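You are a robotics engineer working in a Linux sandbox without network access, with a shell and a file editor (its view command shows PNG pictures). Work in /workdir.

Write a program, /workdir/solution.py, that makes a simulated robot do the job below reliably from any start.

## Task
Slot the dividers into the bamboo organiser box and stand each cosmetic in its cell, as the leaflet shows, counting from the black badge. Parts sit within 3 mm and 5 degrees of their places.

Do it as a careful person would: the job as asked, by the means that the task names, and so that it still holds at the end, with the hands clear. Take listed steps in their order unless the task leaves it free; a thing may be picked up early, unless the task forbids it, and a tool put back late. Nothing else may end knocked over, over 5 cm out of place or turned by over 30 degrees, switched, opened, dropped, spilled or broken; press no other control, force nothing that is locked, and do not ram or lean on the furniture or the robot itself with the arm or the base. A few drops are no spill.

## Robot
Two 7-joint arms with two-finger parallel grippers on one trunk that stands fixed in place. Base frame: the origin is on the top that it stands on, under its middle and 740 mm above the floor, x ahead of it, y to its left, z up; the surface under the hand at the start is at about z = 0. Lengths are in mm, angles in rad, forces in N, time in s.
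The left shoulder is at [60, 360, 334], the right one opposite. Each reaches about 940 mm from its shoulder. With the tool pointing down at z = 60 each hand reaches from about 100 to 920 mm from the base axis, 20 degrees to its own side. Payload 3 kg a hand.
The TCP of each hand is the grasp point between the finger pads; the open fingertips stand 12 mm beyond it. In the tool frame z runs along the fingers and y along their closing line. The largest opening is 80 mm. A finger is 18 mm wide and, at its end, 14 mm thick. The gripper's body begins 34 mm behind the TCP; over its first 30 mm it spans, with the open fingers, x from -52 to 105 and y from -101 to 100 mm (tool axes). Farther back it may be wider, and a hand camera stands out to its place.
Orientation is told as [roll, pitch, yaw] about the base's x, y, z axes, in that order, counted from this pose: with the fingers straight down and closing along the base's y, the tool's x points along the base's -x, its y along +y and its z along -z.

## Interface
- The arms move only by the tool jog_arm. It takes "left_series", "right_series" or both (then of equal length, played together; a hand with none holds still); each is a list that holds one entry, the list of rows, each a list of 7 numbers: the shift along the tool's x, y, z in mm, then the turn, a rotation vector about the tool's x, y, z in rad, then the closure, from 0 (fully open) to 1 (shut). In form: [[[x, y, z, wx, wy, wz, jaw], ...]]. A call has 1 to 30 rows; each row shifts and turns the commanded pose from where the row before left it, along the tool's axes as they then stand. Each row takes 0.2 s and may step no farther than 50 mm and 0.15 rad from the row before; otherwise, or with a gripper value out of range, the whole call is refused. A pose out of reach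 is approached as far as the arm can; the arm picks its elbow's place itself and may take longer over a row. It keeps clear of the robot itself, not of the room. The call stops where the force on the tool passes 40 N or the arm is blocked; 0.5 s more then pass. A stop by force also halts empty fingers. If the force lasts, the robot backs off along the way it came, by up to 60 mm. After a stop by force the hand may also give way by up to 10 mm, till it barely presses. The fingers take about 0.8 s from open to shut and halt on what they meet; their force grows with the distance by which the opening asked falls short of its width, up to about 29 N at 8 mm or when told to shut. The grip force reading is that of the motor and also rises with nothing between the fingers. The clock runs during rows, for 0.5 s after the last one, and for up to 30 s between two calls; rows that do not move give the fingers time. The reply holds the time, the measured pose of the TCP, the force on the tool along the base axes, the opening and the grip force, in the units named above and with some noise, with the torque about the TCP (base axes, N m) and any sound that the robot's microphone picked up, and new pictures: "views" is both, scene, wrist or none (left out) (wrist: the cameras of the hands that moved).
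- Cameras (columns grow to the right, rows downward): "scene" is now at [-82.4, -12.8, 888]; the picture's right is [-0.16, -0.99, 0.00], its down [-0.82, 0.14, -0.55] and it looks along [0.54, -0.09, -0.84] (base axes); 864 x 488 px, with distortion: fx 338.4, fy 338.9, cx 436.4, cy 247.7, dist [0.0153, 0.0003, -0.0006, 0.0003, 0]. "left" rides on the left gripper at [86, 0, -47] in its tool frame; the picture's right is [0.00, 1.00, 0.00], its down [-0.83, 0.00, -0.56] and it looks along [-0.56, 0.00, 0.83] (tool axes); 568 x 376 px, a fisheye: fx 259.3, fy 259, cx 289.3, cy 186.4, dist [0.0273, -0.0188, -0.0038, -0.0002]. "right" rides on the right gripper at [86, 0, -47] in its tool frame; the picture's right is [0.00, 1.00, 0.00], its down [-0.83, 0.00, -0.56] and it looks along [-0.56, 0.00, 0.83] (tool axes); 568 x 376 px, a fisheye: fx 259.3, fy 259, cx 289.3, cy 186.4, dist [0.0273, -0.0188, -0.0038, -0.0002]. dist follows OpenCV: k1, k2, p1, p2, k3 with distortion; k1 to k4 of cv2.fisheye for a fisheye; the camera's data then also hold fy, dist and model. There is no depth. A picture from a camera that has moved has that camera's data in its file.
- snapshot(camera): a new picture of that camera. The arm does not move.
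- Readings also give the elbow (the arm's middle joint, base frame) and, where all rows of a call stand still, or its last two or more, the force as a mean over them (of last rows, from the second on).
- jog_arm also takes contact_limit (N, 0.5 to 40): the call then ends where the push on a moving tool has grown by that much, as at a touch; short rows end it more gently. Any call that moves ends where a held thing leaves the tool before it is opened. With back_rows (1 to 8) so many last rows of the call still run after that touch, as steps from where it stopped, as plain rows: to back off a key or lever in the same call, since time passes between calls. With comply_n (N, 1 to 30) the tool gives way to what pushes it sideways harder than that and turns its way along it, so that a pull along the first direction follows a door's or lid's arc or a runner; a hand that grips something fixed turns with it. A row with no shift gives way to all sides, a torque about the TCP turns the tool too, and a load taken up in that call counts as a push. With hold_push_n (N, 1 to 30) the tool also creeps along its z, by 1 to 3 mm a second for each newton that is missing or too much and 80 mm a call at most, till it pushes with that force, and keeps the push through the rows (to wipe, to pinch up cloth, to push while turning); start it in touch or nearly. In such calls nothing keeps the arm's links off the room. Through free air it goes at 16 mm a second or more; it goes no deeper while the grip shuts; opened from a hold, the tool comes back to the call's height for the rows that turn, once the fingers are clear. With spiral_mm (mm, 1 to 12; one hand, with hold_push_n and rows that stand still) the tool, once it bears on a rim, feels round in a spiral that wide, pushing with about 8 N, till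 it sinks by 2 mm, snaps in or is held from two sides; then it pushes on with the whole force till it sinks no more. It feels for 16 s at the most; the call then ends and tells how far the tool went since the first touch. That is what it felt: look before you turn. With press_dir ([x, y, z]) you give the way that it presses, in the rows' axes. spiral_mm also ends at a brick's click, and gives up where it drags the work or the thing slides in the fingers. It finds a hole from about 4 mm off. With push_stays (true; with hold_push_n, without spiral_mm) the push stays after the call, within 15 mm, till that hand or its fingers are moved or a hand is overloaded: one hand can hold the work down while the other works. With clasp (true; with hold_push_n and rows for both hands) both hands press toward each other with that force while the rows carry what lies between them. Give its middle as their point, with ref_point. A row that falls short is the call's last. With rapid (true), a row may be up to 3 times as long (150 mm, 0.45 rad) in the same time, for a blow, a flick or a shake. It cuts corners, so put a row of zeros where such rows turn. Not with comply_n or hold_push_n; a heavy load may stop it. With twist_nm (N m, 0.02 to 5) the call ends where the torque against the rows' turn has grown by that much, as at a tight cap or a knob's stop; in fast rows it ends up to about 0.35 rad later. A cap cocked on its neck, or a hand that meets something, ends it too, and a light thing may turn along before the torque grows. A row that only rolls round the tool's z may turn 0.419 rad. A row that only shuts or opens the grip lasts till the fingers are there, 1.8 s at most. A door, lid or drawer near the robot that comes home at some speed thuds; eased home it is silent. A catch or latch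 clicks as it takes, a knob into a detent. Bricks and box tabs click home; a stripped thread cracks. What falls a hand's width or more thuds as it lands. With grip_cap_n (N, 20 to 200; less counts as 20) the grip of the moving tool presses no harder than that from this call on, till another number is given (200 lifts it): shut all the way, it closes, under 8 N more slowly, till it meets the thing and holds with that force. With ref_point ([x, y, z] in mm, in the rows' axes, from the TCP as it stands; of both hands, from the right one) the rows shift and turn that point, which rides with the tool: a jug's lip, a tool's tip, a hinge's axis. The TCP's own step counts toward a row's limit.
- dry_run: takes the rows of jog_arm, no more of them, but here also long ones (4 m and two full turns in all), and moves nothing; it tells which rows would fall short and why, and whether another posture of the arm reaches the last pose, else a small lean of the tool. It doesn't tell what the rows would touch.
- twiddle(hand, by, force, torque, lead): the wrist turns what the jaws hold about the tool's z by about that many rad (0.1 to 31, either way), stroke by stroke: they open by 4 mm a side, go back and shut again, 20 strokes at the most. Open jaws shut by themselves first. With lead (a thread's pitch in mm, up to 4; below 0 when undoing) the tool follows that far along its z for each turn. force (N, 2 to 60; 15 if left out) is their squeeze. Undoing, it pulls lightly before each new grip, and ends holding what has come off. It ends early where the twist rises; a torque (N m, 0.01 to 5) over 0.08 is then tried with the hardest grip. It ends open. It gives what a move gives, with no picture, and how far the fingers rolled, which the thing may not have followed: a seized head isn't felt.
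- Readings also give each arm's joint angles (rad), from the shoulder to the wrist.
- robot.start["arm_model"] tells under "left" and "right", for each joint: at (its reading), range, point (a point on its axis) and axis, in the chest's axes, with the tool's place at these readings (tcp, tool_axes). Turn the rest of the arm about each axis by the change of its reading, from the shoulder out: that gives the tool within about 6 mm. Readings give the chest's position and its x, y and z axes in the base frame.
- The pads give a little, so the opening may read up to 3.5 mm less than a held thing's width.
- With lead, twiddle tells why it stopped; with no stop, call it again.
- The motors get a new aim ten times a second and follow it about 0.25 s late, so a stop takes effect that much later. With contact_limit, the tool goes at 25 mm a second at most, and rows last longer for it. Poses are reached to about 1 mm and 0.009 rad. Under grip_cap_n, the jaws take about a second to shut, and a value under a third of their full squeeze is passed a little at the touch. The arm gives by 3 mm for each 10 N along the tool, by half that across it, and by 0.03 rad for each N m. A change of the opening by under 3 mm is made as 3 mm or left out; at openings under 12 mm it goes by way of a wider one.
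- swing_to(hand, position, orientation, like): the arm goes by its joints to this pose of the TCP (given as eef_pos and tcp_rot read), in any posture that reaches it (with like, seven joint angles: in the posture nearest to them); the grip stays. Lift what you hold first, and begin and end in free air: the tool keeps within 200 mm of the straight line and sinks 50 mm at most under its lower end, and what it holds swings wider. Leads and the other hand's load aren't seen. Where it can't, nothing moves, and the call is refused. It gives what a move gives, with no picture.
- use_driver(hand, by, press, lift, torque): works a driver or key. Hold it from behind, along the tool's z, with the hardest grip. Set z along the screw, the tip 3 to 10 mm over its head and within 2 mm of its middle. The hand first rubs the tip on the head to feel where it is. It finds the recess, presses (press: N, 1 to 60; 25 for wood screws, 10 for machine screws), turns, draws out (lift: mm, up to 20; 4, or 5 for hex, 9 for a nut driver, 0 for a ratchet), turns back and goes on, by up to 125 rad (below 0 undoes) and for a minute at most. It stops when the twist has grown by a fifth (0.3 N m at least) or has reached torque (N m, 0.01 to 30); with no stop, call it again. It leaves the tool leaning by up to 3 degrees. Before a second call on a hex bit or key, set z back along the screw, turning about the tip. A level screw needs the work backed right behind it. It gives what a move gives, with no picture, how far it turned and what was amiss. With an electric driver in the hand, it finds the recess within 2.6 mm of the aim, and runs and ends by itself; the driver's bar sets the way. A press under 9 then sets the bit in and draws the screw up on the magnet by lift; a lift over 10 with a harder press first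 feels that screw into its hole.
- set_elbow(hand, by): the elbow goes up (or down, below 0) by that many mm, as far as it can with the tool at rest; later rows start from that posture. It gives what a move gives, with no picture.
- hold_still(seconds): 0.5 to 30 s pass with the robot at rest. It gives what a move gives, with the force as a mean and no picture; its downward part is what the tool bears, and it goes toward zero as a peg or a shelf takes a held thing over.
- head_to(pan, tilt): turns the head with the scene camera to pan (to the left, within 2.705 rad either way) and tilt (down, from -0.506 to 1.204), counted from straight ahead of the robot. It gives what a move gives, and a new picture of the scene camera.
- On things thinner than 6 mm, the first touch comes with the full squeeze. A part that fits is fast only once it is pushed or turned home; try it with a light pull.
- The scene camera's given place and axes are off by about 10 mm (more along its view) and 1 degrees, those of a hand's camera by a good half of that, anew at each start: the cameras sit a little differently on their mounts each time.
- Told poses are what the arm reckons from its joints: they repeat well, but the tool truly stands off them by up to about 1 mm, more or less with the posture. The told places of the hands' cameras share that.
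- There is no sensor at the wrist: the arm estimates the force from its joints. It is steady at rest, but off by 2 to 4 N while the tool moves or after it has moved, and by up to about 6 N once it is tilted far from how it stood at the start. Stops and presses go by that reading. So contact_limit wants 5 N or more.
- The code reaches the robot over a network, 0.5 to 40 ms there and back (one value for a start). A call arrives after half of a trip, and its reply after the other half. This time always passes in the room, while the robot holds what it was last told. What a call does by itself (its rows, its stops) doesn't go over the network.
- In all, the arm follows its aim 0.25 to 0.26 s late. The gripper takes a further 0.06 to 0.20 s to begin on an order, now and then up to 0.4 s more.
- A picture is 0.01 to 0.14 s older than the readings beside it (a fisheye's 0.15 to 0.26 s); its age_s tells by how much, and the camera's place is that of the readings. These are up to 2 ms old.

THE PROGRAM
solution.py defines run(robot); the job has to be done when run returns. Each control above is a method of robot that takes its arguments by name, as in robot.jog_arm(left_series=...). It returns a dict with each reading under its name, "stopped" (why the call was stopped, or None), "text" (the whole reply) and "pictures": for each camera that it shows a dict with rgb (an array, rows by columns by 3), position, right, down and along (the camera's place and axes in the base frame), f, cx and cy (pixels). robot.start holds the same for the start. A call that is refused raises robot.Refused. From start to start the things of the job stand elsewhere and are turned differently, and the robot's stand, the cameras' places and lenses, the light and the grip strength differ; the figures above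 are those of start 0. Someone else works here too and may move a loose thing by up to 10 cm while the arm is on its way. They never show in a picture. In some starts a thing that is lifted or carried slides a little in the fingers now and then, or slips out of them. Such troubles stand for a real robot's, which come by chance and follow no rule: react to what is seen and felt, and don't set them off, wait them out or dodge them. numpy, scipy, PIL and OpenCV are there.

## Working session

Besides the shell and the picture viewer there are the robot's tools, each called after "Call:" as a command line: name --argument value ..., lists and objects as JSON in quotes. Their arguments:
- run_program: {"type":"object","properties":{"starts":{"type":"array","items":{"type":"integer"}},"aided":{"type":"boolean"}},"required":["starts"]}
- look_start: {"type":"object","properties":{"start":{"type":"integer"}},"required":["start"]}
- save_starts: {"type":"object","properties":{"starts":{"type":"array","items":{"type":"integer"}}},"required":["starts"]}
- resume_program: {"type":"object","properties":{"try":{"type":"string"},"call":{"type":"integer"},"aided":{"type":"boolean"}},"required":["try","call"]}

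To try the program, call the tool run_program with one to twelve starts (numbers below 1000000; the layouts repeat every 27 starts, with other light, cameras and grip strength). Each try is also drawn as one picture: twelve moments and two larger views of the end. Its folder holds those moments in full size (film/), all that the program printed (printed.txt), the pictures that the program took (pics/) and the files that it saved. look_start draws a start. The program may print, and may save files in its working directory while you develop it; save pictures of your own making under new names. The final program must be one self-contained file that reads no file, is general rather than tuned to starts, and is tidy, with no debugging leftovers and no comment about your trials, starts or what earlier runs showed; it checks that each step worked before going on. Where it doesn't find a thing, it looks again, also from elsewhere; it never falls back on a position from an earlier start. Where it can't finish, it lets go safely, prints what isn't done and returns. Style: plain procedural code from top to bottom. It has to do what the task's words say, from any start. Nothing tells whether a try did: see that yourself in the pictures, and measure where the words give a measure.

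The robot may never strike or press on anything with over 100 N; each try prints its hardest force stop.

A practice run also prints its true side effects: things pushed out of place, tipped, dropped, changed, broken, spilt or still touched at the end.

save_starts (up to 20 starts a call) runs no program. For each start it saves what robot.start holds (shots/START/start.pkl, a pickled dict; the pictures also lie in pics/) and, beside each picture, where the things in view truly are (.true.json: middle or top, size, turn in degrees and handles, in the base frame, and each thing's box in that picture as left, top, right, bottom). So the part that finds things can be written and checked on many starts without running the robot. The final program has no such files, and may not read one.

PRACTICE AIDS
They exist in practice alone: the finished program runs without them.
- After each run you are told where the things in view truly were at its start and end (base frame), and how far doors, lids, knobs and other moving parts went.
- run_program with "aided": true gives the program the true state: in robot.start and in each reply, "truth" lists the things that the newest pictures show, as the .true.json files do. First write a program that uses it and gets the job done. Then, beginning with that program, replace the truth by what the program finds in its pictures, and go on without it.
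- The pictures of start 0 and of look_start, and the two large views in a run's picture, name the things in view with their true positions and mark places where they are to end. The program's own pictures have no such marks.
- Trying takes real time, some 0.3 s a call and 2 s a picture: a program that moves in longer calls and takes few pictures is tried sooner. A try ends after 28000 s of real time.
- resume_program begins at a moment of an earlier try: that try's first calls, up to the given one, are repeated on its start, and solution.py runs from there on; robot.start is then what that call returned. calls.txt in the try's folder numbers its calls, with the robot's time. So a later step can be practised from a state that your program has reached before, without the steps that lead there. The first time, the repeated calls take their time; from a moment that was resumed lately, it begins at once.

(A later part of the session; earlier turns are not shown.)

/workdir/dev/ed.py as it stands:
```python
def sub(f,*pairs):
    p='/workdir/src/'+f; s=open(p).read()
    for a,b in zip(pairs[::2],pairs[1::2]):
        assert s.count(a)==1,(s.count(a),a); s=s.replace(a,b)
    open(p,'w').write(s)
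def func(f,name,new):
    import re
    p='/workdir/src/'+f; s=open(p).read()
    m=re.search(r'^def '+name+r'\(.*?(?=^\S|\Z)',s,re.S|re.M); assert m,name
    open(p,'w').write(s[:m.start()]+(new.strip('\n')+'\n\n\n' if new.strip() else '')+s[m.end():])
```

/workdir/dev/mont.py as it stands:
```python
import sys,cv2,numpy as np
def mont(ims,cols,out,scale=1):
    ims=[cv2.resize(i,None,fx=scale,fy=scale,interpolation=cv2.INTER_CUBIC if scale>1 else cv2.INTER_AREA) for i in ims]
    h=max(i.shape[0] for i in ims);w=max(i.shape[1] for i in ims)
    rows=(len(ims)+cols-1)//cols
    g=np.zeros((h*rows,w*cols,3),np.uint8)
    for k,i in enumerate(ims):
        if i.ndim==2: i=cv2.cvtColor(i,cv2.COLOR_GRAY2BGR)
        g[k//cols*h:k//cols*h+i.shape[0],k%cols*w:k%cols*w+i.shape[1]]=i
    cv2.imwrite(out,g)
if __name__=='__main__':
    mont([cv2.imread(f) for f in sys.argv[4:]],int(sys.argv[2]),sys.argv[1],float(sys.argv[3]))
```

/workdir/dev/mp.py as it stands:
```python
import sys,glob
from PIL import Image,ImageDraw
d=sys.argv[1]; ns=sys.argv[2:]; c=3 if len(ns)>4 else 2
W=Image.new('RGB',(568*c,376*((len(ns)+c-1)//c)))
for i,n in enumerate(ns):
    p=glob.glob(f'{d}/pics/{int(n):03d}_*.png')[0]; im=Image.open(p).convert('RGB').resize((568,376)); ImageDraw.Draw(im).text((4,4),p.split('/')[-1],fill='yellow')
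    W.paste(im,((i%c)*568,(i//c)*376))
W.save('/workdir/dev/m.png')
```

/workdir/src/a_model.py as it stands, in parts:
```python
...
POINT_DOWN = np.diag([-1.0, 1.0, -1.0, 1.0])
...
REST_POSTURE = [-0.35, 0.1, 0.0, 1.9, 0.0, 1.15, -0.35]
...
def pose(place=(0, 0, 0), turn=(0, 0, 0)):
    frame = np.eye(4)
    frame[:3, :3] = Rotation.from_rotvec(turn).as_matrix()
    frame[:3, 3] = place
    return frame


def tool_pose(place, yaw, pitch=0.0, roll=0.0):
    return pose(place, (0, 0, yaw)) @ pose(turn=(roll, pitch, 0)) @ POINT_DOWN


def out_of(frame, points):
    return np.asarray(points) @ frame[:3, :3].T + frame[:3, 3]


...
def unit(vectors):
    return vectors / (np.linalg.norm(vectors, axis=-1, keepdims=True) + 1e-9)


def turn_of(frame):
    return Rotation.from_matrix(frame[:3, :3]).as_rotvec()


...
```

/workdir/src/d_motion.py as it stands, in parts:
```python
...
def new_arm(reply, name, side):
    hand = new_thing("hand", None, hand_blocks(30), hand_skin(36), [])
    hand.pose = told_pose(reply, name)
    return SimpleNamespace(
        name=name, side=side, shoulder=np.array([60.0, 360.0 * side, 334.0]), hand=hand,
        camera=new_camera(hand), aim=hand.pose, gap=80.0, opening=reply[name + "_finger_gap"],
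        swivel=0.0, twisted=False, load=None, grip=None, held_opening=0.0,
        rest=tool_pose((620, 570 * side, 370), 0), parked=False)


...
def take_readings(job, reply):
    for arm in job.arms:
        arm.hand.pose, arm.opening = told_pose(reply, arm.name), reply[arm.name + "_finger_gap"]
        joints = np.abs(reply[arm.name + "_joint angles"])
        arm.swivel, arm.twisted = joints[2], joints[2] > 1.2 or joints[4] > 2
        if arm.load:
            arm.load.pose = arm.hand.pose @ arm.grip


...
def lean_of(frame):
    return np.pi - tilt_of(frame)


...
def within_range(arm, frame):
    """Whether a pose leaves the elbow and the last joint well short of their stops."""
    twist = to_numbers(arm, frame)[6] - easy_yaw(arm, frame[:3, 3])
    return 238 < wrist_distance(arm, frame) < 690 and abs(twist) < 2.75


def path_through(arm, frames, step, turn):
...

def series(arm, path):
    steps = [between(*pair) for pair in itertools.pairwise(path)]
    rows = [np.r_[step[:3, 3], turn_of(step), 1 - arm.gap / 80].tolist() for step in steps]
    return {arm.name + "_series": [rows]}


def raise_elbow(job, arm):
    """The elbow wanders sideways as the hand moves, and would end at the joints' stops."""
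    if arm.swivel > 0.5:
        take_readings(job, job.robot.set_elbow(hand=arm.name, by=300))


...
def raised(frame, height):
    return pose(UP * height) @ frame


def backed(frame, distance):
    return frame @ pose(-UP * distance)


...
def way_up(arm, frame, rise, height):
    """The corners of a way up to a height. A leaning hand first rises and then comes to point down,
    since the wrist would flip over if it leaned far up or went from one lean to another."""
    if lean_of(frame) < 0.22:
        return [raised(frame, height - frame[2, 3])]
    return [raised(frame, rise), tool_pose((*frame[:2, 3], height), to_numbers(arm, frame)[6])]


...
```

```bash
cd /workdir && cat > dev/pm.py <<'E'
# pm.py rundir from to : pictures by call number with hand pose
import sys,glob,json,numpy as np
from scipy.spatial.transform import Rotation
d=sys.argv[1]; a,b=map(int,sys.argv[2:4])
calls=[l.split() for l in open(d+'/calls.txt')]; sn=[(int(c[0]),c[1]) for c in calls if c[3] in('snapshot','head_to')]
fs=sorted([f for f in glob.glob(d+'/pics/*.png') if '/000_' not in f],key=lambda f:int(f.split('/')[-1].split('_')[0]))
C=np.array([[0,1,0],[-.83,0,-.56],[-.56,0,.83]]).T
for (n,t),f in zip(sn,fs):
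    if a<=n<=b:
        j=json.load(open(f[:-4]+'.json')); R=np.array([j['right'],j['down'],j['along']]).T@C.T
        p=np.array(j['position'])-R@[86,0,-47]
        print(n,t,f.split('/')[-1],p.round(),'z',R[:,2].round(2),'x',R[:,0].round(2))
E
python3 dev/pm.py runs/053_start142 700 900
```

```text
708 1300.1 767_left.png [416.  30. 246.] z [-0.08 -0.06 -1.  ] x [ 0.78  0.62 -0.1 ]
714 1315.3 773_right.png [310. 140. 248.] z [-0.08 -0.07 -1.  ] x [ 0.78  0.62 -0.1 ]
718 1322.5 777_right.png [211.  58. 248.] z [ 0.08  0.07 -1.  ] x [-0.78 -0.62 -0.11]
725 1337.3 784_left.png [319. -48. 247.] z [ 0.08  0.06 -1.  ] x [-0.78 -0.62 -0.1 ]
730 1348.8 790_right.png [ 426. -158.  247.] z [ 0.08  0.06 -1.  ] x [-0.78 -0.62 -0.1 ]
734 1352.2 794_right.png [ 534. -266.  248.] z [ 0.08  0.06 -1.  ] x [-0.78 -0.62 -0.1 ]
738 1359.4 798_right.png [ 631. -184.  248.] z [-0.09 -0.06 -1.  ] x [ 0.78  0.62 -0.11]
742 1362.8 802_right.png [525. -76. 248.] z [-0.08 -0.07 -1.  ] x [ 0.78  0.62 -0.1 ]
749 1388.5 809_left.png [ 394. -215.  158.] z [ 0.   -0.15 -0.99] x [-0.    0.99 -0.15]
755 1403.1 815_right.png [ 387. -218.  160.] z [ 0.15  0.   -0.99] x [-0.99 -0.   -0.15]
759 1408.1 819_right.png [ 391. -223.  160.] z [-0.    0.15 -0.99] x [ 0.   -0.99 -0.15]
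764 1413.9 825_right.png [ 396. -219.  160.] z [-0.16  0.   -0.99] x [ 0.99 -0.   -0.16]
769 1428.9 830_right.png [ 396. -223.  125.] z [ 0.1  -0.11 -0.99] x [-0.65  0.75 -0.15]
773 1433.9 834_right.png [ 416. -197.  147.] z [-0.11 -0.09 -0.99] x [-0.75 -0.65  0.15]
777 1438.8 838_right.png [ 387. -215.  125.] z [-0.1   0.11 -0.99] x [ 0.65 -0.75 -0.15]
781 1443.8 842_right.png [ 388. -223.  125.] z [-0.11 -0.1  -0.99] x [ 0.75  0.64 -0.15]
789 1460.4 850_right.png [ 436. -203.  103.] z [-0.  0. -1.] x [-0.95 -0.32  0.  ]
803 1488.0 864_right.png [ 390. -166.   35.] z [-0.    0.01 -1.  ] x [-0.   -1.   -0.01]
812 1501.9 874_left.png [341. -67. 303.] z [ 0.04 -0.48 -0.88] x [-0.07  0.87 -0.48]
829 1534.6 891_left.png [415.  30. 248.] z [-0.08 -0.07 -1.  ] x [ 0.78  0.62 -0.11]
835 1549.5 897_right.png [310. 141. 247.] z [-0.08 -0.07 -1.  ] x [ 0.78  0.62 -0.11]
839 1556.7 901_right.png [212.  59. 248.] z [ 0.08  0.06 -1.  ] x [-0.78 -0.62 -0.1 ]
848 1577.6 911_left.png [321. -49. 248.] z [ 0.08  0.07 -1.  ] x [-0.78 -0.62 -0.1 ]
853 1588.3 916_right.png [ 533. -265.  248.] z [ 0.08  0.07 -1.  ] x [-0.78 -0.62 -0.11]
857 1595.6 920_right.png [ 631. -183.  249.] z [-0.08 -0.07 -1.  ] x [ 0.78  0.62 -0.1 ]
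861 1599.0 924_right.png [524. -76. 249.] z [-0.08 -0.07 -1.  ] x [ 0.78  0.62 -0.1 ]
868 1626.4 931_left.png [ 376. -171.  159.] z [-0.   -0.15 -0.99] x [ 0.    0.99 -0.15]
875 1641.5 938_right.png [ 372. -172.  159.] z [ 0.15 -0.   -0.99] x [-0.99  0.   -0.15]
879 1646.5 942_right.png [ 375. -178.  159.] z [ 0.    0.15 -0.99] x [ 0.   -0.99 -0.15]
883 1651.5 946_right.png [ 380. -175.  160.] z [-0.15 -0.   -0.99] x [ 0.99  0.   -0.15]
890 1668.8 954_right.png [ 381. -176.  125.] z [ 0.14 -0.07 -0.99] x [-0.88  0.45 -0.15]
894 1673.8 958_right.png [ 379. -169.  125.] z [ 0.07  0.14 -0.99] x [-0.45 -0.88 -0.15]
898 1678.8 962_right.png [ 370. -172.  124.] z [-0.14  0.07 -0.99] x [ 0.88 -0.46 -0.15]
```

```bash
cd /workdir && cat > dev/peek.py <<'E'
def run(robot):
    s=robot.start
    print(s.get('stopped'))
    for h in ('left','right'): print(h,s[h+'_eef_pos'],s[h+'_tcp_rot'],s[h+'_joint angles'],s[h+'_elbow'],s[h+'_finger_gap'])
    robot.hold_still(seconds=0.5)
E
cp dev/peek.py solution.py; python3 dev/mp.py runs/053_start142 842 850 864 874 891 916
```

```text
(no output)
```

Call:
resume_program --try "053_start142" --call 813

```text
start 142: the program ran to its end; ended at 1505 s after 1 calls; force stops 1, the hardest at 48 N; side effects: organiser short0 is still touched; picture: runs/055_start142/film.png
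truly, at the start (base frame, mm): bamboo organiser box middle [467.0, -28.0, 29.0], turned 135.0 degrees; long divider middle [672.0, -148.0, 26.0], turned 135.0 degrees; long divider middle [633.0, -187.0, 26.0], turned 135.0 degrees; short divider middle [590.0, -230.0, 26.0], turned 135.0 degrees; short divider middle [552.0, -269.0, 26.0], turned 135.0 degrees; short divider middle [513.0, -308.0, 26.0], turned 135.0 degrees; nail varnish middle [297.0, 113.0, 45.0], turned 135.0 degrees; nail varnish middle [240.0, -42.0, 45.0], turned 135.0 degrees; nail varnish middle [400.0, 117.0, 45.0], turned 135.0 degrees; nail varnish middle [244.0, 60.0, 45.0], turned 135.0 degrees; lipstick tube middle [301.0, 216.0, 46.0], turned 135.0 degrees; lipstick tube middle [293.0, 11.0, 46.0], turned 135.0 degrees; lipstick tube middle [191.0, 7.0, 46.0], turned 135.0 degrees; balm stick middle [194.0, 110.0, 39.0], turned 135.0 degrees; balm stick middle [346.0, 64.0, 39.0], turned 135.0 degrees; balm stick middle [350.0, 166.0, 39.0], turned 135.0 degrees
truly, at the end (base frame, mm): bamboo organiser box middle [468.0, -29.0, 29.0], turned 135.0 degrees; long divider middle [482.0, -15.0, 32.0], turned 135.0 degrees; long divider middle [454.0, -43.0, 32.0], turned 135.0 degrees; short divider middle [352.0, -198.0, 256.0], turned 32.0 degrees; short divider middle [469.0, -29.0, 32.0], turned -135.0 degrees; short divider middle [497.0, -58.0, 32.0], turned 45.0 degrees; nail varnish middle [297.0, 113.0, 45.0], turned 135.0 degrees; nail varnish middle [240.0, -42.0, 45.0], turned 135.0 degrees; nail varnish middle [400.0, 117.0, 45.0], turned 135.0 degrees; nail varnish middle [244.0, 60.0, 45.0], turned 135.0 degrees; lipstick tube middle [301.0, 216.0, 46.0], turned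 135.0 degrees; lipstick tube middle [293.0, 11.0, 46.0], turned 135.0 degrees; lipstick tube middle [191.0, 7.0, 46.0], turned 135.0 degrees; balm stick middle [194.0, 110.0, 39.0], turned 135.0 degrees; balm stick middle [347.0, 64.0, 39.0], turned 135.0 degrees; balm stick middle [350.0, 166.0, 39.0], turned 135.0 degrees
stopped in row 6 (right hand): the force on the tool passed its limit at 48 N (the readings are from after the stop) (hand on the other arm); the commanded pose is now the measured one
left [340.8, -65.7, 319.3] [0.028, -0.548, -1.508] [0.677, -0.265, 0.3, 2.531, 0.747, 0.473, -1.119] [39.1, 345.0, 660.0] 60.0
right [391.0, -173.3, 269.6] [-0.051, 0.016, 0.559] [1.134, -0.506, -0.6, 2.662, -0.4, 0.967, 0.278] [61.9, -465.1, 642.9] 34.9
```

View /workdir/dev/m.png

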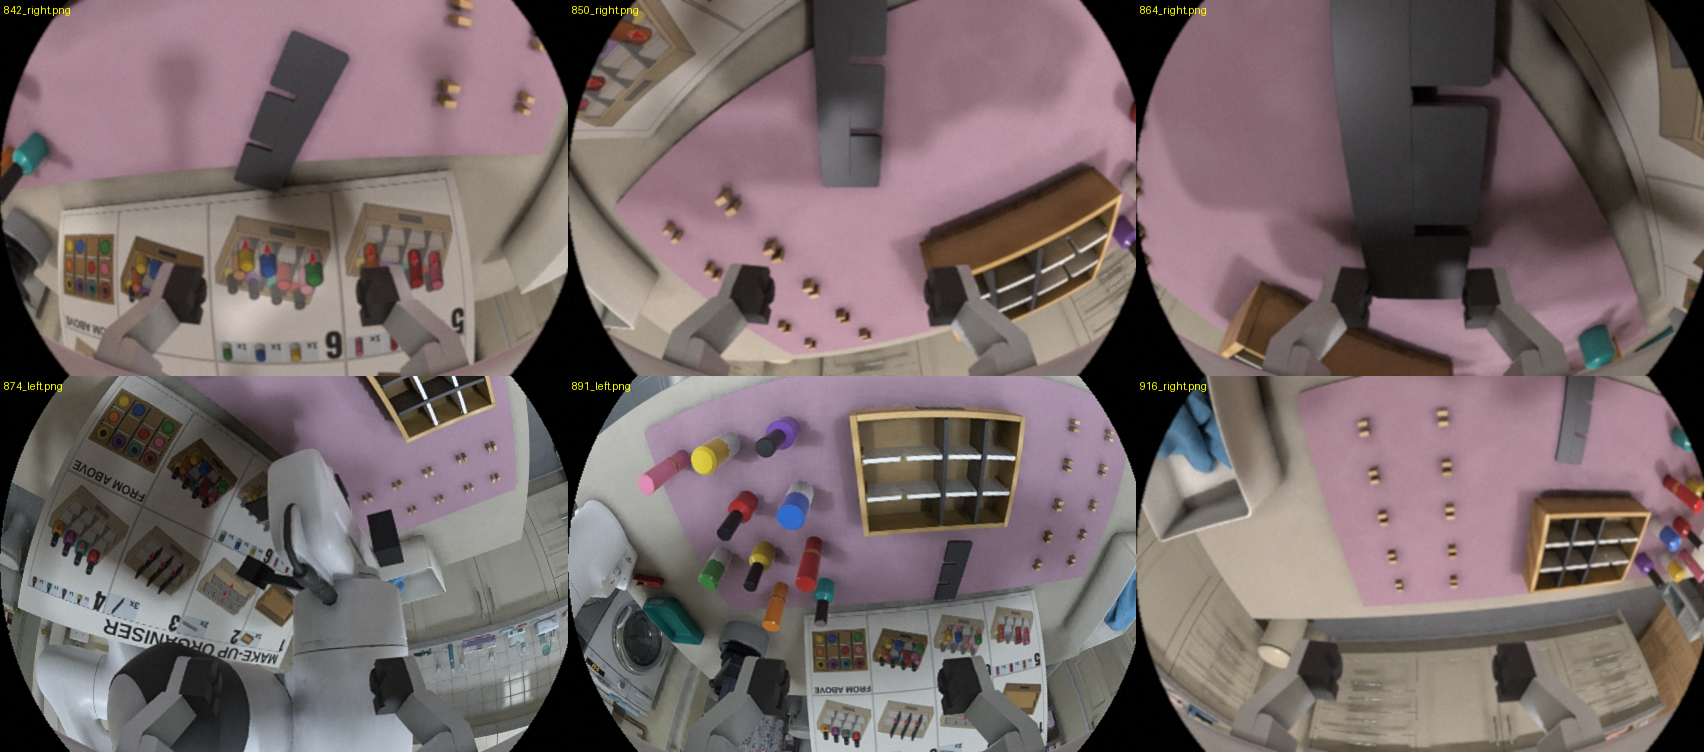

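Call:
resume_program --try "053_start142" --call 794

```text
start 142: the program ran to its end; ended at 1474 s after 1 calls; force stops 0; side effects: organiser short0 is still touched; picture: runs/056_start142/film.png
truly, at the start (base frame, mm): bamboo organiser box middle [467.0, -28.0, 29.0], turned 135.0 degrees; long divider middle [672.0, -148.0, 26.0], turned 135.0 degrees; long divider middle [633.0, -187.0, 26.0], turned 135.0 degrees; short divider middle [590.0, -230.0, 26.0], turned 135.0 degrees; short divider middle [552.0, -269.0, 26.0], turned 135.0 degrees; short divider middle [513.0, -308.0, 26.0], turned 135.0 degrees; nail varnish middle [297.0, 113.0, 45.0], turned 135.0 degrees; nail varnish middle [240.0, -42.0, 45.0], turned 135.0 degrees; nail varnish middle [400.0, 117.0, 45.0], turned 135.0 degrees; nail varnish middle [244.0, 60.0, 45.0], turned 135.0 degrees; lipstick tube middle [301.0, 216.0, 46.0], turned 135.0 degrees; lipstick tube middle [293.0, 11.0, 46.0], turned 135.0 degrees; lipstick tube middle [191.0, 7.0, 46.0], turned 135.0 degrees; balm stick middle [194.0, 110.0, 39.0], turned 135.0 degrees; balm stick middle [346.0, 64.0, 39.0], turned 135.0 degrees; balm stick middle [350.0, 166.0, 39.0], turned 135.0 degrees
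truly, at the end (base frame, mm): bamboo organiser box middle [468.0, -29.0, 29.0], turned 135.0 degrees; long divider middle [482.0, -15.0, 32.0], turned 135.0 degrees; long divider middle [454.0, -43.0, 32.0], turned 135.0 degrees; short divider middle [407.0, -134.0, 110.0], turned 157.0 degrees; short divider middle [469.0, -29.0, 32.0], turned -135.0 degrees; short divider middle [497.0, -58.0, 32.0], turned 45.0 degrees; nail varnish middle [297.0, 113.0, 45.0], turned 135.0 degrees; nail varnish middle [240.0, -42.0, 45.0], turned 135.0 degrees; nail varnish middle [400.0, 117.0, 45.0], turned 135.0 degrees; nail varnish middle [244.0, 60.0, 45.0], turned 135.0 degrees; lipstick tube middle [301.0, 216.0, 46.0], turned 135.0 degrees; lipstick tube middle [293.0, 11.0, 46.0], turned 135.0 degrees; lipstick tube middle [191.0, 7.0, 46.0], turned 135.0 degrees; balm stick middle [194.0, 110.0, 39.0], turned 135.0 degrees; balm stick middle [347.0, 64.0, 39.0], turned 135.0 degrees; balm stick middle [350.0, 166.0, 39.0], turned 135.0 degrees
None
left [619.2, 569.5, 370.1] [-0.002, 0.002, -0.002] [-0.161, 0.127, -0.209, 1.81, 0.03, 1.21, -0.38] [176.2, 395.9, 637.0] 60.0
right [364.0, -115.4, 121.7] [-0.002, 0.002, 2.731] [0.475, -0.016, 0.204, 2.761, 0.005, 0.393, -2.056] [119.9, -310.1, 650.9] 34.9
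```

```bash
cd /workdir; cat dev/t22.py; ls runs/056_start142/film
```

```text
import re,glob,sys,numpy as np
for f in sorted(glob.glob(f'/workdir/runs/{sys.argv[1]}/moves.txt')):
    Q=[]
    for l in open(f):
        m=re.findall(r'\[([-0-9., ]+)\]',l)
        if len(m)>=5: Q.append([*map(float,m[4].split(',')),int(l.split()[0]),abs(float(m[3].split(',')[2])),abs(float(m[3].split(',')[4]))])
        if 'blocked' in l or 'passed its limit' in l: print('  ',l.split()[0],l.split()[2],l[l.index("['"):][:130].strip())
    Q=np.array(Q); i=Q[:,2].argmin(); print(f.split('/')[3],'lowest elbow',Q[i],'q3',Q[:,4].max(),'q5',Q[:,5].max())
00_0s.png
01_43s.png
02_89s.png
03_132s.png
04_224s.png
05_321s.png
06_512s.png
07_706s.png
08_874s.png
09_1025s.png
10_1271s.png
11_1474s.png
```

```bash
cd /workdir && ls; ls shots | head -3; python3 - <<'E'
import pickle,glob,pprint
s=pickle.load(open(sorted(glob.glob('/workdir/shots/*/start.pkl'))[0],'rb'))
print([k for k in s])
pprint.pprint(s['arm_model'],width=200)
E
ls dev; grep -h "dry" runs/052_start47/log.txt runs/050_start1310/log.txt | cut -c1-200 | head
```

```text
dev
pics
runs
shots
solution.py
src
start0
0
1
10
['stopped', 'text', 'clock', 'left_eef_pos', 'left_tcp_rot', 'left_force', 'left_wrist_torque', 'left_finger_gap', 'left_finger_force', 'left_joint angles', 'left_elbow', 'right_eef_pos', 'right_tcp_rot', 'right_force', 'right_wrist_torque', 'right_finger_gap', 'right_finger_force', 'right_joint angles', 'right_elbow', 'chest position', 'chest axes', 'head pan, tilt', 'pictures', 'arm_model']
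{'left': {'at': [0.15743, 0.21729, 0.08465, 1.89578, -0.02129, 1.02922, 0.25098],
          'axis': [[0.0, 0.0, -1.0], [0.1568, 0.9876, 0.0], [-0.213, 0.0338, -0.9765], [0.2378, 0.9711, -0.0182], [-0.83, 0.213, 0.5154], [0.2485, 0.9686, 0.0], [0.0, 0.0, 1.0]],
          'point': [[60.0, 360.0, 0.0], [60.0, 360.0, 0.0], [127.3, 349.3, 308.6], [205.5, 329.8, 290.9], [565.8, 239.2, 163.6], [565.8, 239.2, 163.6], [651.1, 217.3, 56.6]],
          'range': [[-2.86234, 2.86234], [-1.72788, 1.72788], [-2.86234, 2.86234], [0.10472, 3.03687], [-2.86234, 2.86234], [-0.57596, 3.12414], [-3.64774, 2.07694]],
          'slides': [False, False, False, False, False, False, False],
          'tcp': [651.1, 217.3, -43.4],
          'tool_axes': [[-1.0, 0.0002, 0.0], [0.0002, 1.0, 0.0], [0.0, 0.0, -1.0]]},
 'right': {'at': [0.0459, -0.06004, 0.02531, 2.06891, 0.0014, 1.13254, 0.07103],
           'axis': [[0.0, 0.0, 1.0], [-0.0459, 0.9989, 0.0], [-0.0599, -0.0028, 0.9982], [-0.0711, 0.9975, -0.0015], [0.9033, 0.0638, -0.4243], [-0.0705, 0.9975, -0.0003], [0.0001, -0.0002, -1.0]],
           'point': [[60.0, -360.0, 0.0], [60.0, -360.0, 0.0], [41.1, -360.9, 315.5], [123.2, -355.0, 320.4], [505.0, -327.9, 232.2], [505.0, -327.9, 232.2], [592.8, -321.7, 125.2]],
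           'range': [[-2.86234, 2.86234], [-1.72788, 1.72788], [-2.86234, 2.86234], [0.10472, 3.03687], [-2.86234, 2.86234], [-0.57596, 3.12414], [-3.64774, 2.07694]],
           'slides': [False, False, False, False, False, False, False],
           'tcp': [592.8, -321.8, 25.2],
           'tool_axes': [[-1.0, 0.0004, -0.0001], [0.0004, 1.0, -0.0002], [0.0001, -0.0002, -1.0]]}}
acc.py
build.sh
cal.pkl
cal0.py
col.pkl
col.py
ed.py
final_v1.py
final_v2.py
final_v3.py
g1.py
inject.py
j3.py
judge.py
lg.sh
lib0.py
lib1.py
lint.py
m.png
m2.png
mk.py
mont.py
mp.py
mv.sh
odd.sh
off.py
over.py
over0.png
over1.png
over2.png
peek.py
pm.py
show.py
src_v1
stress.py
stress2.py
stress3.py
sum.sh
t.py
t10.py
t11.py
t12.py
t13.py
t14.py
t15.py
t16.py
t17.py
t18.py
t19.py
t2.py
t20.py
t21.py
t22.py
t3.py
t4.py
t40.py
t41.py
t5.py
t6.py
t7.py
t8.py
t9.py
trace.txt
v0.py
x1.py
x2.py
 679   dry look right hand would fall short: row 4, 5, 6, 7 (row 4: the arm would meet the other arm; short by 14.0 mm and 0.0
```

```bash
cd /workdir && cat > dev/kin.py <<'E'
exec(open('/workdir/dev/off.py').read())
S=pickle.load(open('/workdir/shots/0/start.pkl','rb'))
CH=np.array(S['chest position'])
def fk(h,q):
    m=S['arm_model'][h]; T=pose(CH); P=[];A=[]
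    for p,a,q0,qq in zip(m['point'],m['axis'],m['at'],q):
        p=np.array(p);a=unit(np.array(a)); P.append(out_of(T,p)); A.append(T[:3,:3]@a)
        T=T@pose(p,a*(qq-q0))@pose(-p)
    return T@pose(m['tcp'],Rotation.from_matrix(np.array(m['tool_axes']).T).as_rotvec()),np.array(P),np.array(A)
def follow(h,q,path,free=np.ones(7),it=3):
    out=[]; q=np.array(q,float)
    for F in path:
        for _ in range(it):
            T,P,A=fk(h,q); J=np.vstack([np.cross(A,T[:3,3]-P).T/1000,A.T])*free
            e=np.r_[(F-T)[:3,3]/1000,turn_of(F@np.linalg.inv(T))]
            q=q+free*(J.T@np.linalg.solve(J@J.T+1e-5*np.eye(6),e))
        out.append(q.copy())
    return np.array(out)
ARM={h:new_arm(S,h,s) for h,s in(('left',1),('right',-1))}
def tp(p,r): return pose(p,Rotation.from_euler('xyz',r).as_rotvec())@POINT_DOWN
E
cat > dev/t42.py <<'E'
exec(open('/workdir/dev/kin.py').read())
q=[0.475, -0.016, 0.204, 2.761, 0.005, 0.393, -2.056]
T,P,A=fk('right',q); print(T[:3,3],P[3])
a=tp([364.0, -115.4, 121.7],[-0.002, 0.002, 2.731])
goal=pose((392,-56,110),(np.pi/4,0,0))@tool_pose((0,0,0),np.pi)
print(goal[:3,2])
path=path_through(ARM['right'],[a,tool_pose((392,-56,122),np.pi),raised(goal,12),goal],35,.14)
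for free in (np.ones(7),np.array([1,1,0,1,1,1,1])):
  for F,qq in zip(path,follow('right',q,path,free)): print(F[:3,3],round(lean_of(F),2),qq,fk('right',qq)[1][3])
  print()
E
python3 dev/t42.py
```

```text
[ 364.37 -115.27  122.23] [ 119.69 -310.61  651.37]
[ 0.    0.71 -0.71]
[ 364.  -115.4  121.7] 0.0 [ 0.48 -0.01  0.2   2.76  0.01  0.39 -2.06] [ 119.97 -310.45  651.3 ]
[373.33 -95.6  121.8 ] 0.0 [ 0.49  0.03  0.21  2.7  -0.02  0.41 -2.15] [ 131.95 -302.5   647.44]
[382.67 -75.8  121.9 ] 0.0 [ 0.49  0.08  0.22  2.63 -0.04  0.43 -2.25] [ 143.61 -294.6   642.96]
[392. -56. 122.] 0.0 [ 0.5   0.12  0.24  2.57 -0.07  0.45 -2.35] [ 155.07 -286.79  637.85]
[392. -56. 122.] 0.13 [ 0.43  0.11  0.3   2.62  0.2   0.33 -2.59] [ 152.76 -290.25  639.37]
[392. -56. 122.] 0.26 [ 0.34  0.11  0.42  2.64  0.59  0.26 -2.95] [ 153.05 -291.31  639.52]
[392. -56. 122.] 0.39 [ 0.23  0.13  0.55  2.62  1.02  0.25 -3.35] [ 156.84 -293.2   638.76]
[392. -56. 122.] 0.52 [ 0.14  0.14  0.61  2.6   1.36  0.31 -3.7 ] [ 161.91 -297.6   638.04]
[392. -56. 122.] 0.65 [ 0.08  0.14  0.62  2.59  1.58  0.41 -3.95] [ 166.66 -303.19  637.51]
[392. -56. 122.] 0.79 [ 0.03  0.15  0.6   2.6   1.72  0.54 -4.13] [ 172.86 -309.33  636.35]
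[392. -56. 110.] 0.79 [ 0.04  0.2   0.6   2.58  1.75  0.52 -4.18] [ 186.85 -308.89  630.68]

[ 364.  -115.4  121.7] 0.0 [ 0.48 -0.01  0.2   2.76  0.01  0.39 -2.06] [ 119.97 -310.45  651.3 ]
[373.33 -95.6  121.8 ] 0.0 [ 0.49  0.03  0.2   2.7  -0.02  0.41 -2.15] [ 131.89 -302.43  647.44]
[382.67 -75.8  121.9 ] 0.0 [ 0.51  0.08  0.2   2.63 -0.04  0.43 -2.26] [ 143.26 -294.2   642.97]
[392. -56. 122.] 0.0 [ 0.53  0.12  0.2   2.57 -0.06  0.45 -2.36] [ 154.14 -285.76  637.89]
[392. -56. 122.] 0.13 [ 0.54  0.11  0.2   2.62  0.23  0.34 -2.62] [ 150.11 -287.18  639.45]
[392. -56. 122.] 0.26 [ 0.57  0.11  0.2   2.63  0.66  0.27 -3.  ] [ 147.38 -284.59  639.61]
[392. -56. 122.] 0.39 [ 0.58  0.11  0.2   2.61  1.09  0.29 -3.4 ] [ 147.71 -282.82  639.07]
[392. -56. 122.] 0.52 [ 0.55  0.11  0.2   2.59  1.4   0.36 -3.72] [ 150.6  -284.97  638.77]
[392. -56. 122.] 0.65 [ 0.5   0.12  0.2   2.59  1.61  0.46 -3.95] [ 155.12 -289.52  638.48]
[392. -56. 122.] 0.79 [ 0.43  0.13  0.2   2.6   1.74  0.59 -4.12] [ 161.73 -294.59  637.47]
[392. -56. 110.] 0.79 [ 0.43  0.17  0.2   2.59  1.77  0.59 -4.16] [ 172.59 -289.9   632.55]
```

```bash
cd /workdir && cat > dev/t43.py <<'E'
exec(open('/workdir/dev/kin.py').read())
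import re
R=np.array(S['arm_model']['left']['range'])
errs=[]
for f in sorted(glob.glob('/workdir/runs/04[3-9]*/moves.txt')+glob.glob('/workdir/runs/05*/moves.txt')):
    last={}
    for l in open(f):
        w=l.split(); h=w[3]; m=[np.array([float(x) for x in s.split(',')]) for s in re.findall(r'\[([-0-9., e]+)\]',l)[:5]]
        if len(m)<5: continue
        F=tp(m[0],m[1]); q=m[3]
        if h in last and int(w[4])>0 and max(lean_of(F),lean_of(last[h][0]))>0.3:
            path=path_through(ARM[h],[last[h][0],F],60,.15)
            Q=follow(h,last[h][1],path,it=1); Q=np.vstack([Q,follow(h,Q[-1],[F],it=1)])
            over=np.maximum(R[:,0]-Q,Q-R[:,1]).max(0); e=np.abs(Q[-1]-q).max(); errs.append(e)
            if e>0.6 or m[4][2]<500 or over.max()>0: print(f.split('/')[3],w[0],w[2][-26:],h[0],w[4],'from',last[h][1],'got',q,'pred',Q[-1].round(1),'over',over.argmax(),over.max().round(2),'elbow',m[4][2])
        last[h]=(F,q)
print(len(errs),np.percentile(errs,[50,90,99]))
E
python3 dev/t43.py | sed 's/  */ /g' | cut -c1-230 | tail -50
```

```text
049_start61 108 deal_with/stand_up/let_go l 10 from [ 0.3 0.6 0.3 2.2 -1.3 -0.5 0.3] got [-0.1 0.4 0.6 2.3 -1.8 -0.5 0.7] pred [ 0.1 0.4 0.3 2.3 -1.7 -0.6 0.6] over 5 0.03 elbow 591.0
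049_start61 112 set_down/park/travel l 10 from [-0.1 0.4 0.6 2.3 -1.8 -0.5 0.7] got [-0.2 0.4 0.9 2. -2.8 -0.6 1.9] pred [ 0.2 0.3 0.3 2.1 -2.4 -0.6 1.6] over 5 0.06 elbow 611.0
050_start1310 610 stand_up/close_on/travel l 4 from [ 0.9 0.2 -0.2 2.2 1.3 0.6 -3.5] got [-0.7 1. 1.3 2.4 0.1 0. -3. ] pred [ 0.8 0.3 -0.2 2.2 1.7 0.8 -4. ] over 6 0.34 elbow 479.0
050_start1310 720 deal_with/stand_up/travel r 10 from [ 0.4 0.1 -0. 2.8 0. 0.2 -3.3] got [-0.9 0.5 1.3 2.7 -0. 0.1 -2.8] pred [ 0.3 0.1 0.3 2.6 1.3 0.4 -3.8] over 6 0.12 elbow 596.0
050_start1310 722 deal_with/stand_up/travel r 4 from [-0.6 0.3 1.2 2.7 1. 0.2 -3.6] got [-1. 0.7 1.4 2.7 0.8 0. -3.6] pred [-0.9 0.5 1.4 2.6 1.2 0.2 -4. ] over 6 0.36 elbow 558.0
050_start1310 726 stand_up/close_on/travel l 10 from [ 0.3 -0. 0.3 2. 0. 1.2 -2. ] got [ 0. 0.3 0.7 2.2 1.3 0.4 -3.7] pred [ 0.2 0.3 0.4 2.2 1.3 0.5 -3.7] over 6 0.04 elbow 611.0
050_start1310 736 deal_with/stand_up/let_go r 10 from [-1. 0.7 1.4 2.7 0.8 0.1 -3.6] got [-1.6 0.7 1.8 2.8 0.4 0.3 -3.3] pred [-1.7 0.5 1.9 2.8 0.7 0.4 -3.6] over 6 0.0 elbow 593.0
050_start1310 741 set_down/park/travel r 10 from [-1.8 0.4 2. 2.8 0.8 0.5 -3.6] got [-2.1 0.6 2.5 2.4 -0.4 1.2 -2.1] pred [-2.6 0.5 2.9 2.4 -0.1 1.2 -2.3] over 2 0.07 elbow 632.0
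050_start1310 752 set_down/hover_over/travel l 10 from [ 0.1 0.6 0.7 2.1 1.3 0.3 -3.7] got [ 1. 0.6 -0.1 1.7 0.1 0.8 -2.2] pred [ 1.1 0.6 -0.2 1.7 0.1 0.8 -2.3] over 6 0.0 elbow 539.0
052_start49 18 calibrate/look/travel l 14 from [ 0.6 0.3 0.1 2.3 -0.3 0.2 -1.2] got [ 0.6 0.9 0. 1.1 -0.1 1.2 -0.6] pred [ 0.7 0.9 -0. 1.1 -0. 1.2 -0.6] over 3 -0.7 elbow 463.0
302 [0.05 0.13 0.48]
```

```bash
cd /workdir && python3 - <<'E'
exec(open('/workdir/dev/ed.py').read())
sub('d_motion.py',
'''        swivel=0.0, twisted=False, load=None, grip=None, held_opening=0.0,
''','''        joints=np.array(reply[name + "_joint angles"]), twisted=False, load=None, grip=None, held_opening=0.0,
''',
'''        joints = np.abs(reply[arm.name + "_joint angles"])
        arm.swivel, arm.twisted = joints[2], joints[2] > 1.2 or joints[4] > 2
''','''        arm.joints = np.array(reply[arm.name + "_joint angles"])
        arm.twisted = abs(arm.joints[2]) > 1.2 or abs(arm.joints[4]) > 2
''',
'''    if arm.swivel > 0.5:
''','''    if abs(arm.joints[2]) > 0.5:
''',
'''def series(arm, path):
''','''def joints_along(job, arm, path):
    """The joint angles with which the arm will follow a path."""
    model, chest = job.robot.start["arm_model"][arm.name], job.robot.start["chest position"]
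    tool = pose(model["tcp"], Rotation.from_matrix(model["tool_axes"]).inv().as_rotvec())
    track = [arm.joints]
    for frame in path:
        link, effects = pose(chest), []
        for point, axis, angle in zip(np.array(model["point"]), np.array(model["axis"]), track[-1] - model["at"]):
            spin, lever = link[:3, :3] @ axis, frame[:3, 3] - out_of(link, point)
            effects.append(np.r_[np.cross(spin, lever) / 1000, spin])
            link = link @ pose(point, angle * axis) @ pose(-point)
        miss = np.r_[(frame - link @ tool)[:3, 3] / 1000, turn_of(frame @ np.linalg.inv(link @ tool))]
        track.append(track[-1] + np.linalg.lstsq(np.transpose(effects), miss, rcond=None)[0])
    return np.array(track[1:])


def wrist_follows(job, arm, frames):
    """Whether the wrist stays short of its stops on the way through these poses and back to pointing
    down. At a stop the elbow would swing out instead, and could strike something."""
    path = path_through(arm, [arm.aim, *frames, *way_up(arm, frames[-1], 0, frames[-1][2, 3])], 60, 0.2)
    low, high = np.transpose(job.robot.start["arm_model"][arm.name]["range"])
    joints = joints_along(job, arm, path)
    slack = np.minimum(joints - low, high - joints)[:, 4:]
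    return (slack > np.minimum(slack[0] - 0.05, 0.08)).all()


def series(arm, path):
''')
E
cat > dev/t44.py <<'E'
exec(open('/workdir/dev/kin.py').read())
job=SimpleNamespace(robot=SimpleNamespace(start=S))
for name,M in (('45',(439,-56)),('90',(520,-100)),('45c',(467,-28)),('90c',(560,-100))):
 for z in (90,170):
  for tip in (0,0.25):
    row=[]
    for h,side in (('left',1),('right',-1)):
        arm=ARM[h]; arm.aim=arm.rest; arm.joints=follow(h,REST_POSTURE,[arm.rest],it=8)[-1]
        for roll in (0,1,2,3):
            G=pose((*M,z),(0,tip,0))@pose(turn=(-side*np.pi/4,0,0))@tool_pose((0,0,0),roll*np.pi/2)
            B=backed(G,80)
            fr=[*way_up(arm,B,370-B[2,3],370)[::-1],B,G,backed(G,110)]
            t=time.time(); ok=wrist_follows(job,arm,fr); dt=time.time()-t
            J=joints_along(job,arm,path_through(arm,[arm.aim,*fr,*way_up(arm,fr[-1],0,fr[-1][2,3])],60,.2))
            row.append(f"{'Y' if ok and within_range(arm,G) else 'n'} {np.abs(J[:,4]).max():.1f}/{J[:,5].min():.2f}")
    print(name,z,tip,' | '.join(row),round(dt,2))
E
python3 dev/t44.py
```

```text
45 90 0 Y 1.7/0.31 | n 1.7/0.31 | n 1.8/0.33 | Y 1.8/0.32 | Y 1.7/0.41 | Y 1.7/0.40 | n 1.7/0.40 | n 1.7/0.41 0.01
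45 90 0.25 Y 1.4/0.48 | n 1.5/0.50 | n 1.4/0.49 | Y 1.4/0.49 | Y 1.4/0.51 | Y 1.4/0.51 | n 1.4/0.51 | n 1.3/0.51 0.01
45 170 0 Y 1.5/0.44 | n 1.5/0.40 | n 1.6/0.48 | Y 1.6/0.46 | Y 1.5/0.63 | Y 1.5/0.63 | n 1.5/0.62 | n 1.5/0.62 0.01
45 170 0.25 Y 1.3/0.62 | n 1.3/0.67 | Y 1.3/0.66 | Y 1.3/0.64 | Y 1.3/0.76 | Y 1.3/0.76 | n 1.3/0.75 | n 1.2/0.77 0.01
90 90 0 Y 1.3/0.25 | n 1.2/0.02 | n 1.3/0.26 | Y 1.3/0.25 | Y 1.4/0.50 | Y 1.4/0.50 | n 1.4/0.50 | n 1.4/0.50 0.01
90 90 0.25 Y 1.0/0.45 | n 1.2/0.45 | Y 1.0/0.45 | Y 1.0/0.45 | Y 1.1/0.60 | Y 1.1/0.60 | n 1.2/0.60 | n 1.1/0.60 0.01
90 170 0 Y 1.1/0.34 | n 1.1/0.12 | Y 1.2/0.35 | Y 1.2/0.34 | Y 1.3/0.71 | Y 1.3/0.72 | n 1.3/0.72 | n 1.3/0.70 0.01
90 170 0.25 Y 0.9/0.55 | n 1.1/0.55 | Y 0.9/0.55 | Y 0.9/0.55 | Y 1.1/0.81 | Y 1.1/0.81 | Y 1.1/0.81 | n 1.0/0.81 0.01
45c 90 0 Y 1.6/0.37 | n 1.6/0.36 | n 1.7/0.38 | Y 1.7/0.37 | Y 1.6/0.42 | Y 1.6/0.42 | n 1.7/0.42 | n 1.6/0.42 0.01
45c 90 0.25 Y 1.3/0.53 | n 1.2/0.17 | n 1.4/0.54 | Y 1.3/0.53 | Y 1.3/0.54 | Y 1.3/0.54 | n 1.4/0.54 | n 1.2/0.36 0.03
45c 170 0 Y 1.5/0.49 | n 1.4/0.47 | n 1.5/0.53 | Y 1.5/0.51 | Y 1.5/0.59 | Y 1.5/0.60 | n 1.5/0.62 | n 1.4/0.57 0.01
45c 170 0.25 Y 1.2/0.67 | n 1.1/0.53 | Y 1.3/0.71 | Y 1.2/0.69 | Y 1.2/0.76 | Y 1.2/0.76 | Y 1.2/0.76 | n 1.2/0.71 0.03
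90c 90 0 Y 1.0/0.25 | n 1.0/0.25 | Y 1.0/0.23 | Y 1.0/0.25 | Y 1.3/0.55 | Y 1.3/0.55 | n 1.3/0.55 | n 1.3/0.54 0.01
90c 90 0.25 Y 0.8/0.49 | n 1.1/0.40 | Y 0.7/0.46 | Y 0.8/0.48 | Y 1.0/0.65 | Y 1.0/0.65 | n 1.0/0.65 | n 1.0/0.65 0.01
90c 170 0 Y 1.0/0.35 | n 1.0/0.34 | Y 1.0/0.33 | Y 1.0/0.34 | Y 1.2/0.72 | Y 1.2/0.72 | n 1.2/0.73 | n 1.2/0.71 0.01
90c 170 0.25 Y 0.8/0.58 | n 0.9/0.49 | Y 0.7/0.56 | Y 0.8/0.57 | Y 1.0/0.84 | Y 1.0/0.84 | Y 1.0/0.84 | n 1.0/0.84 0.01
```

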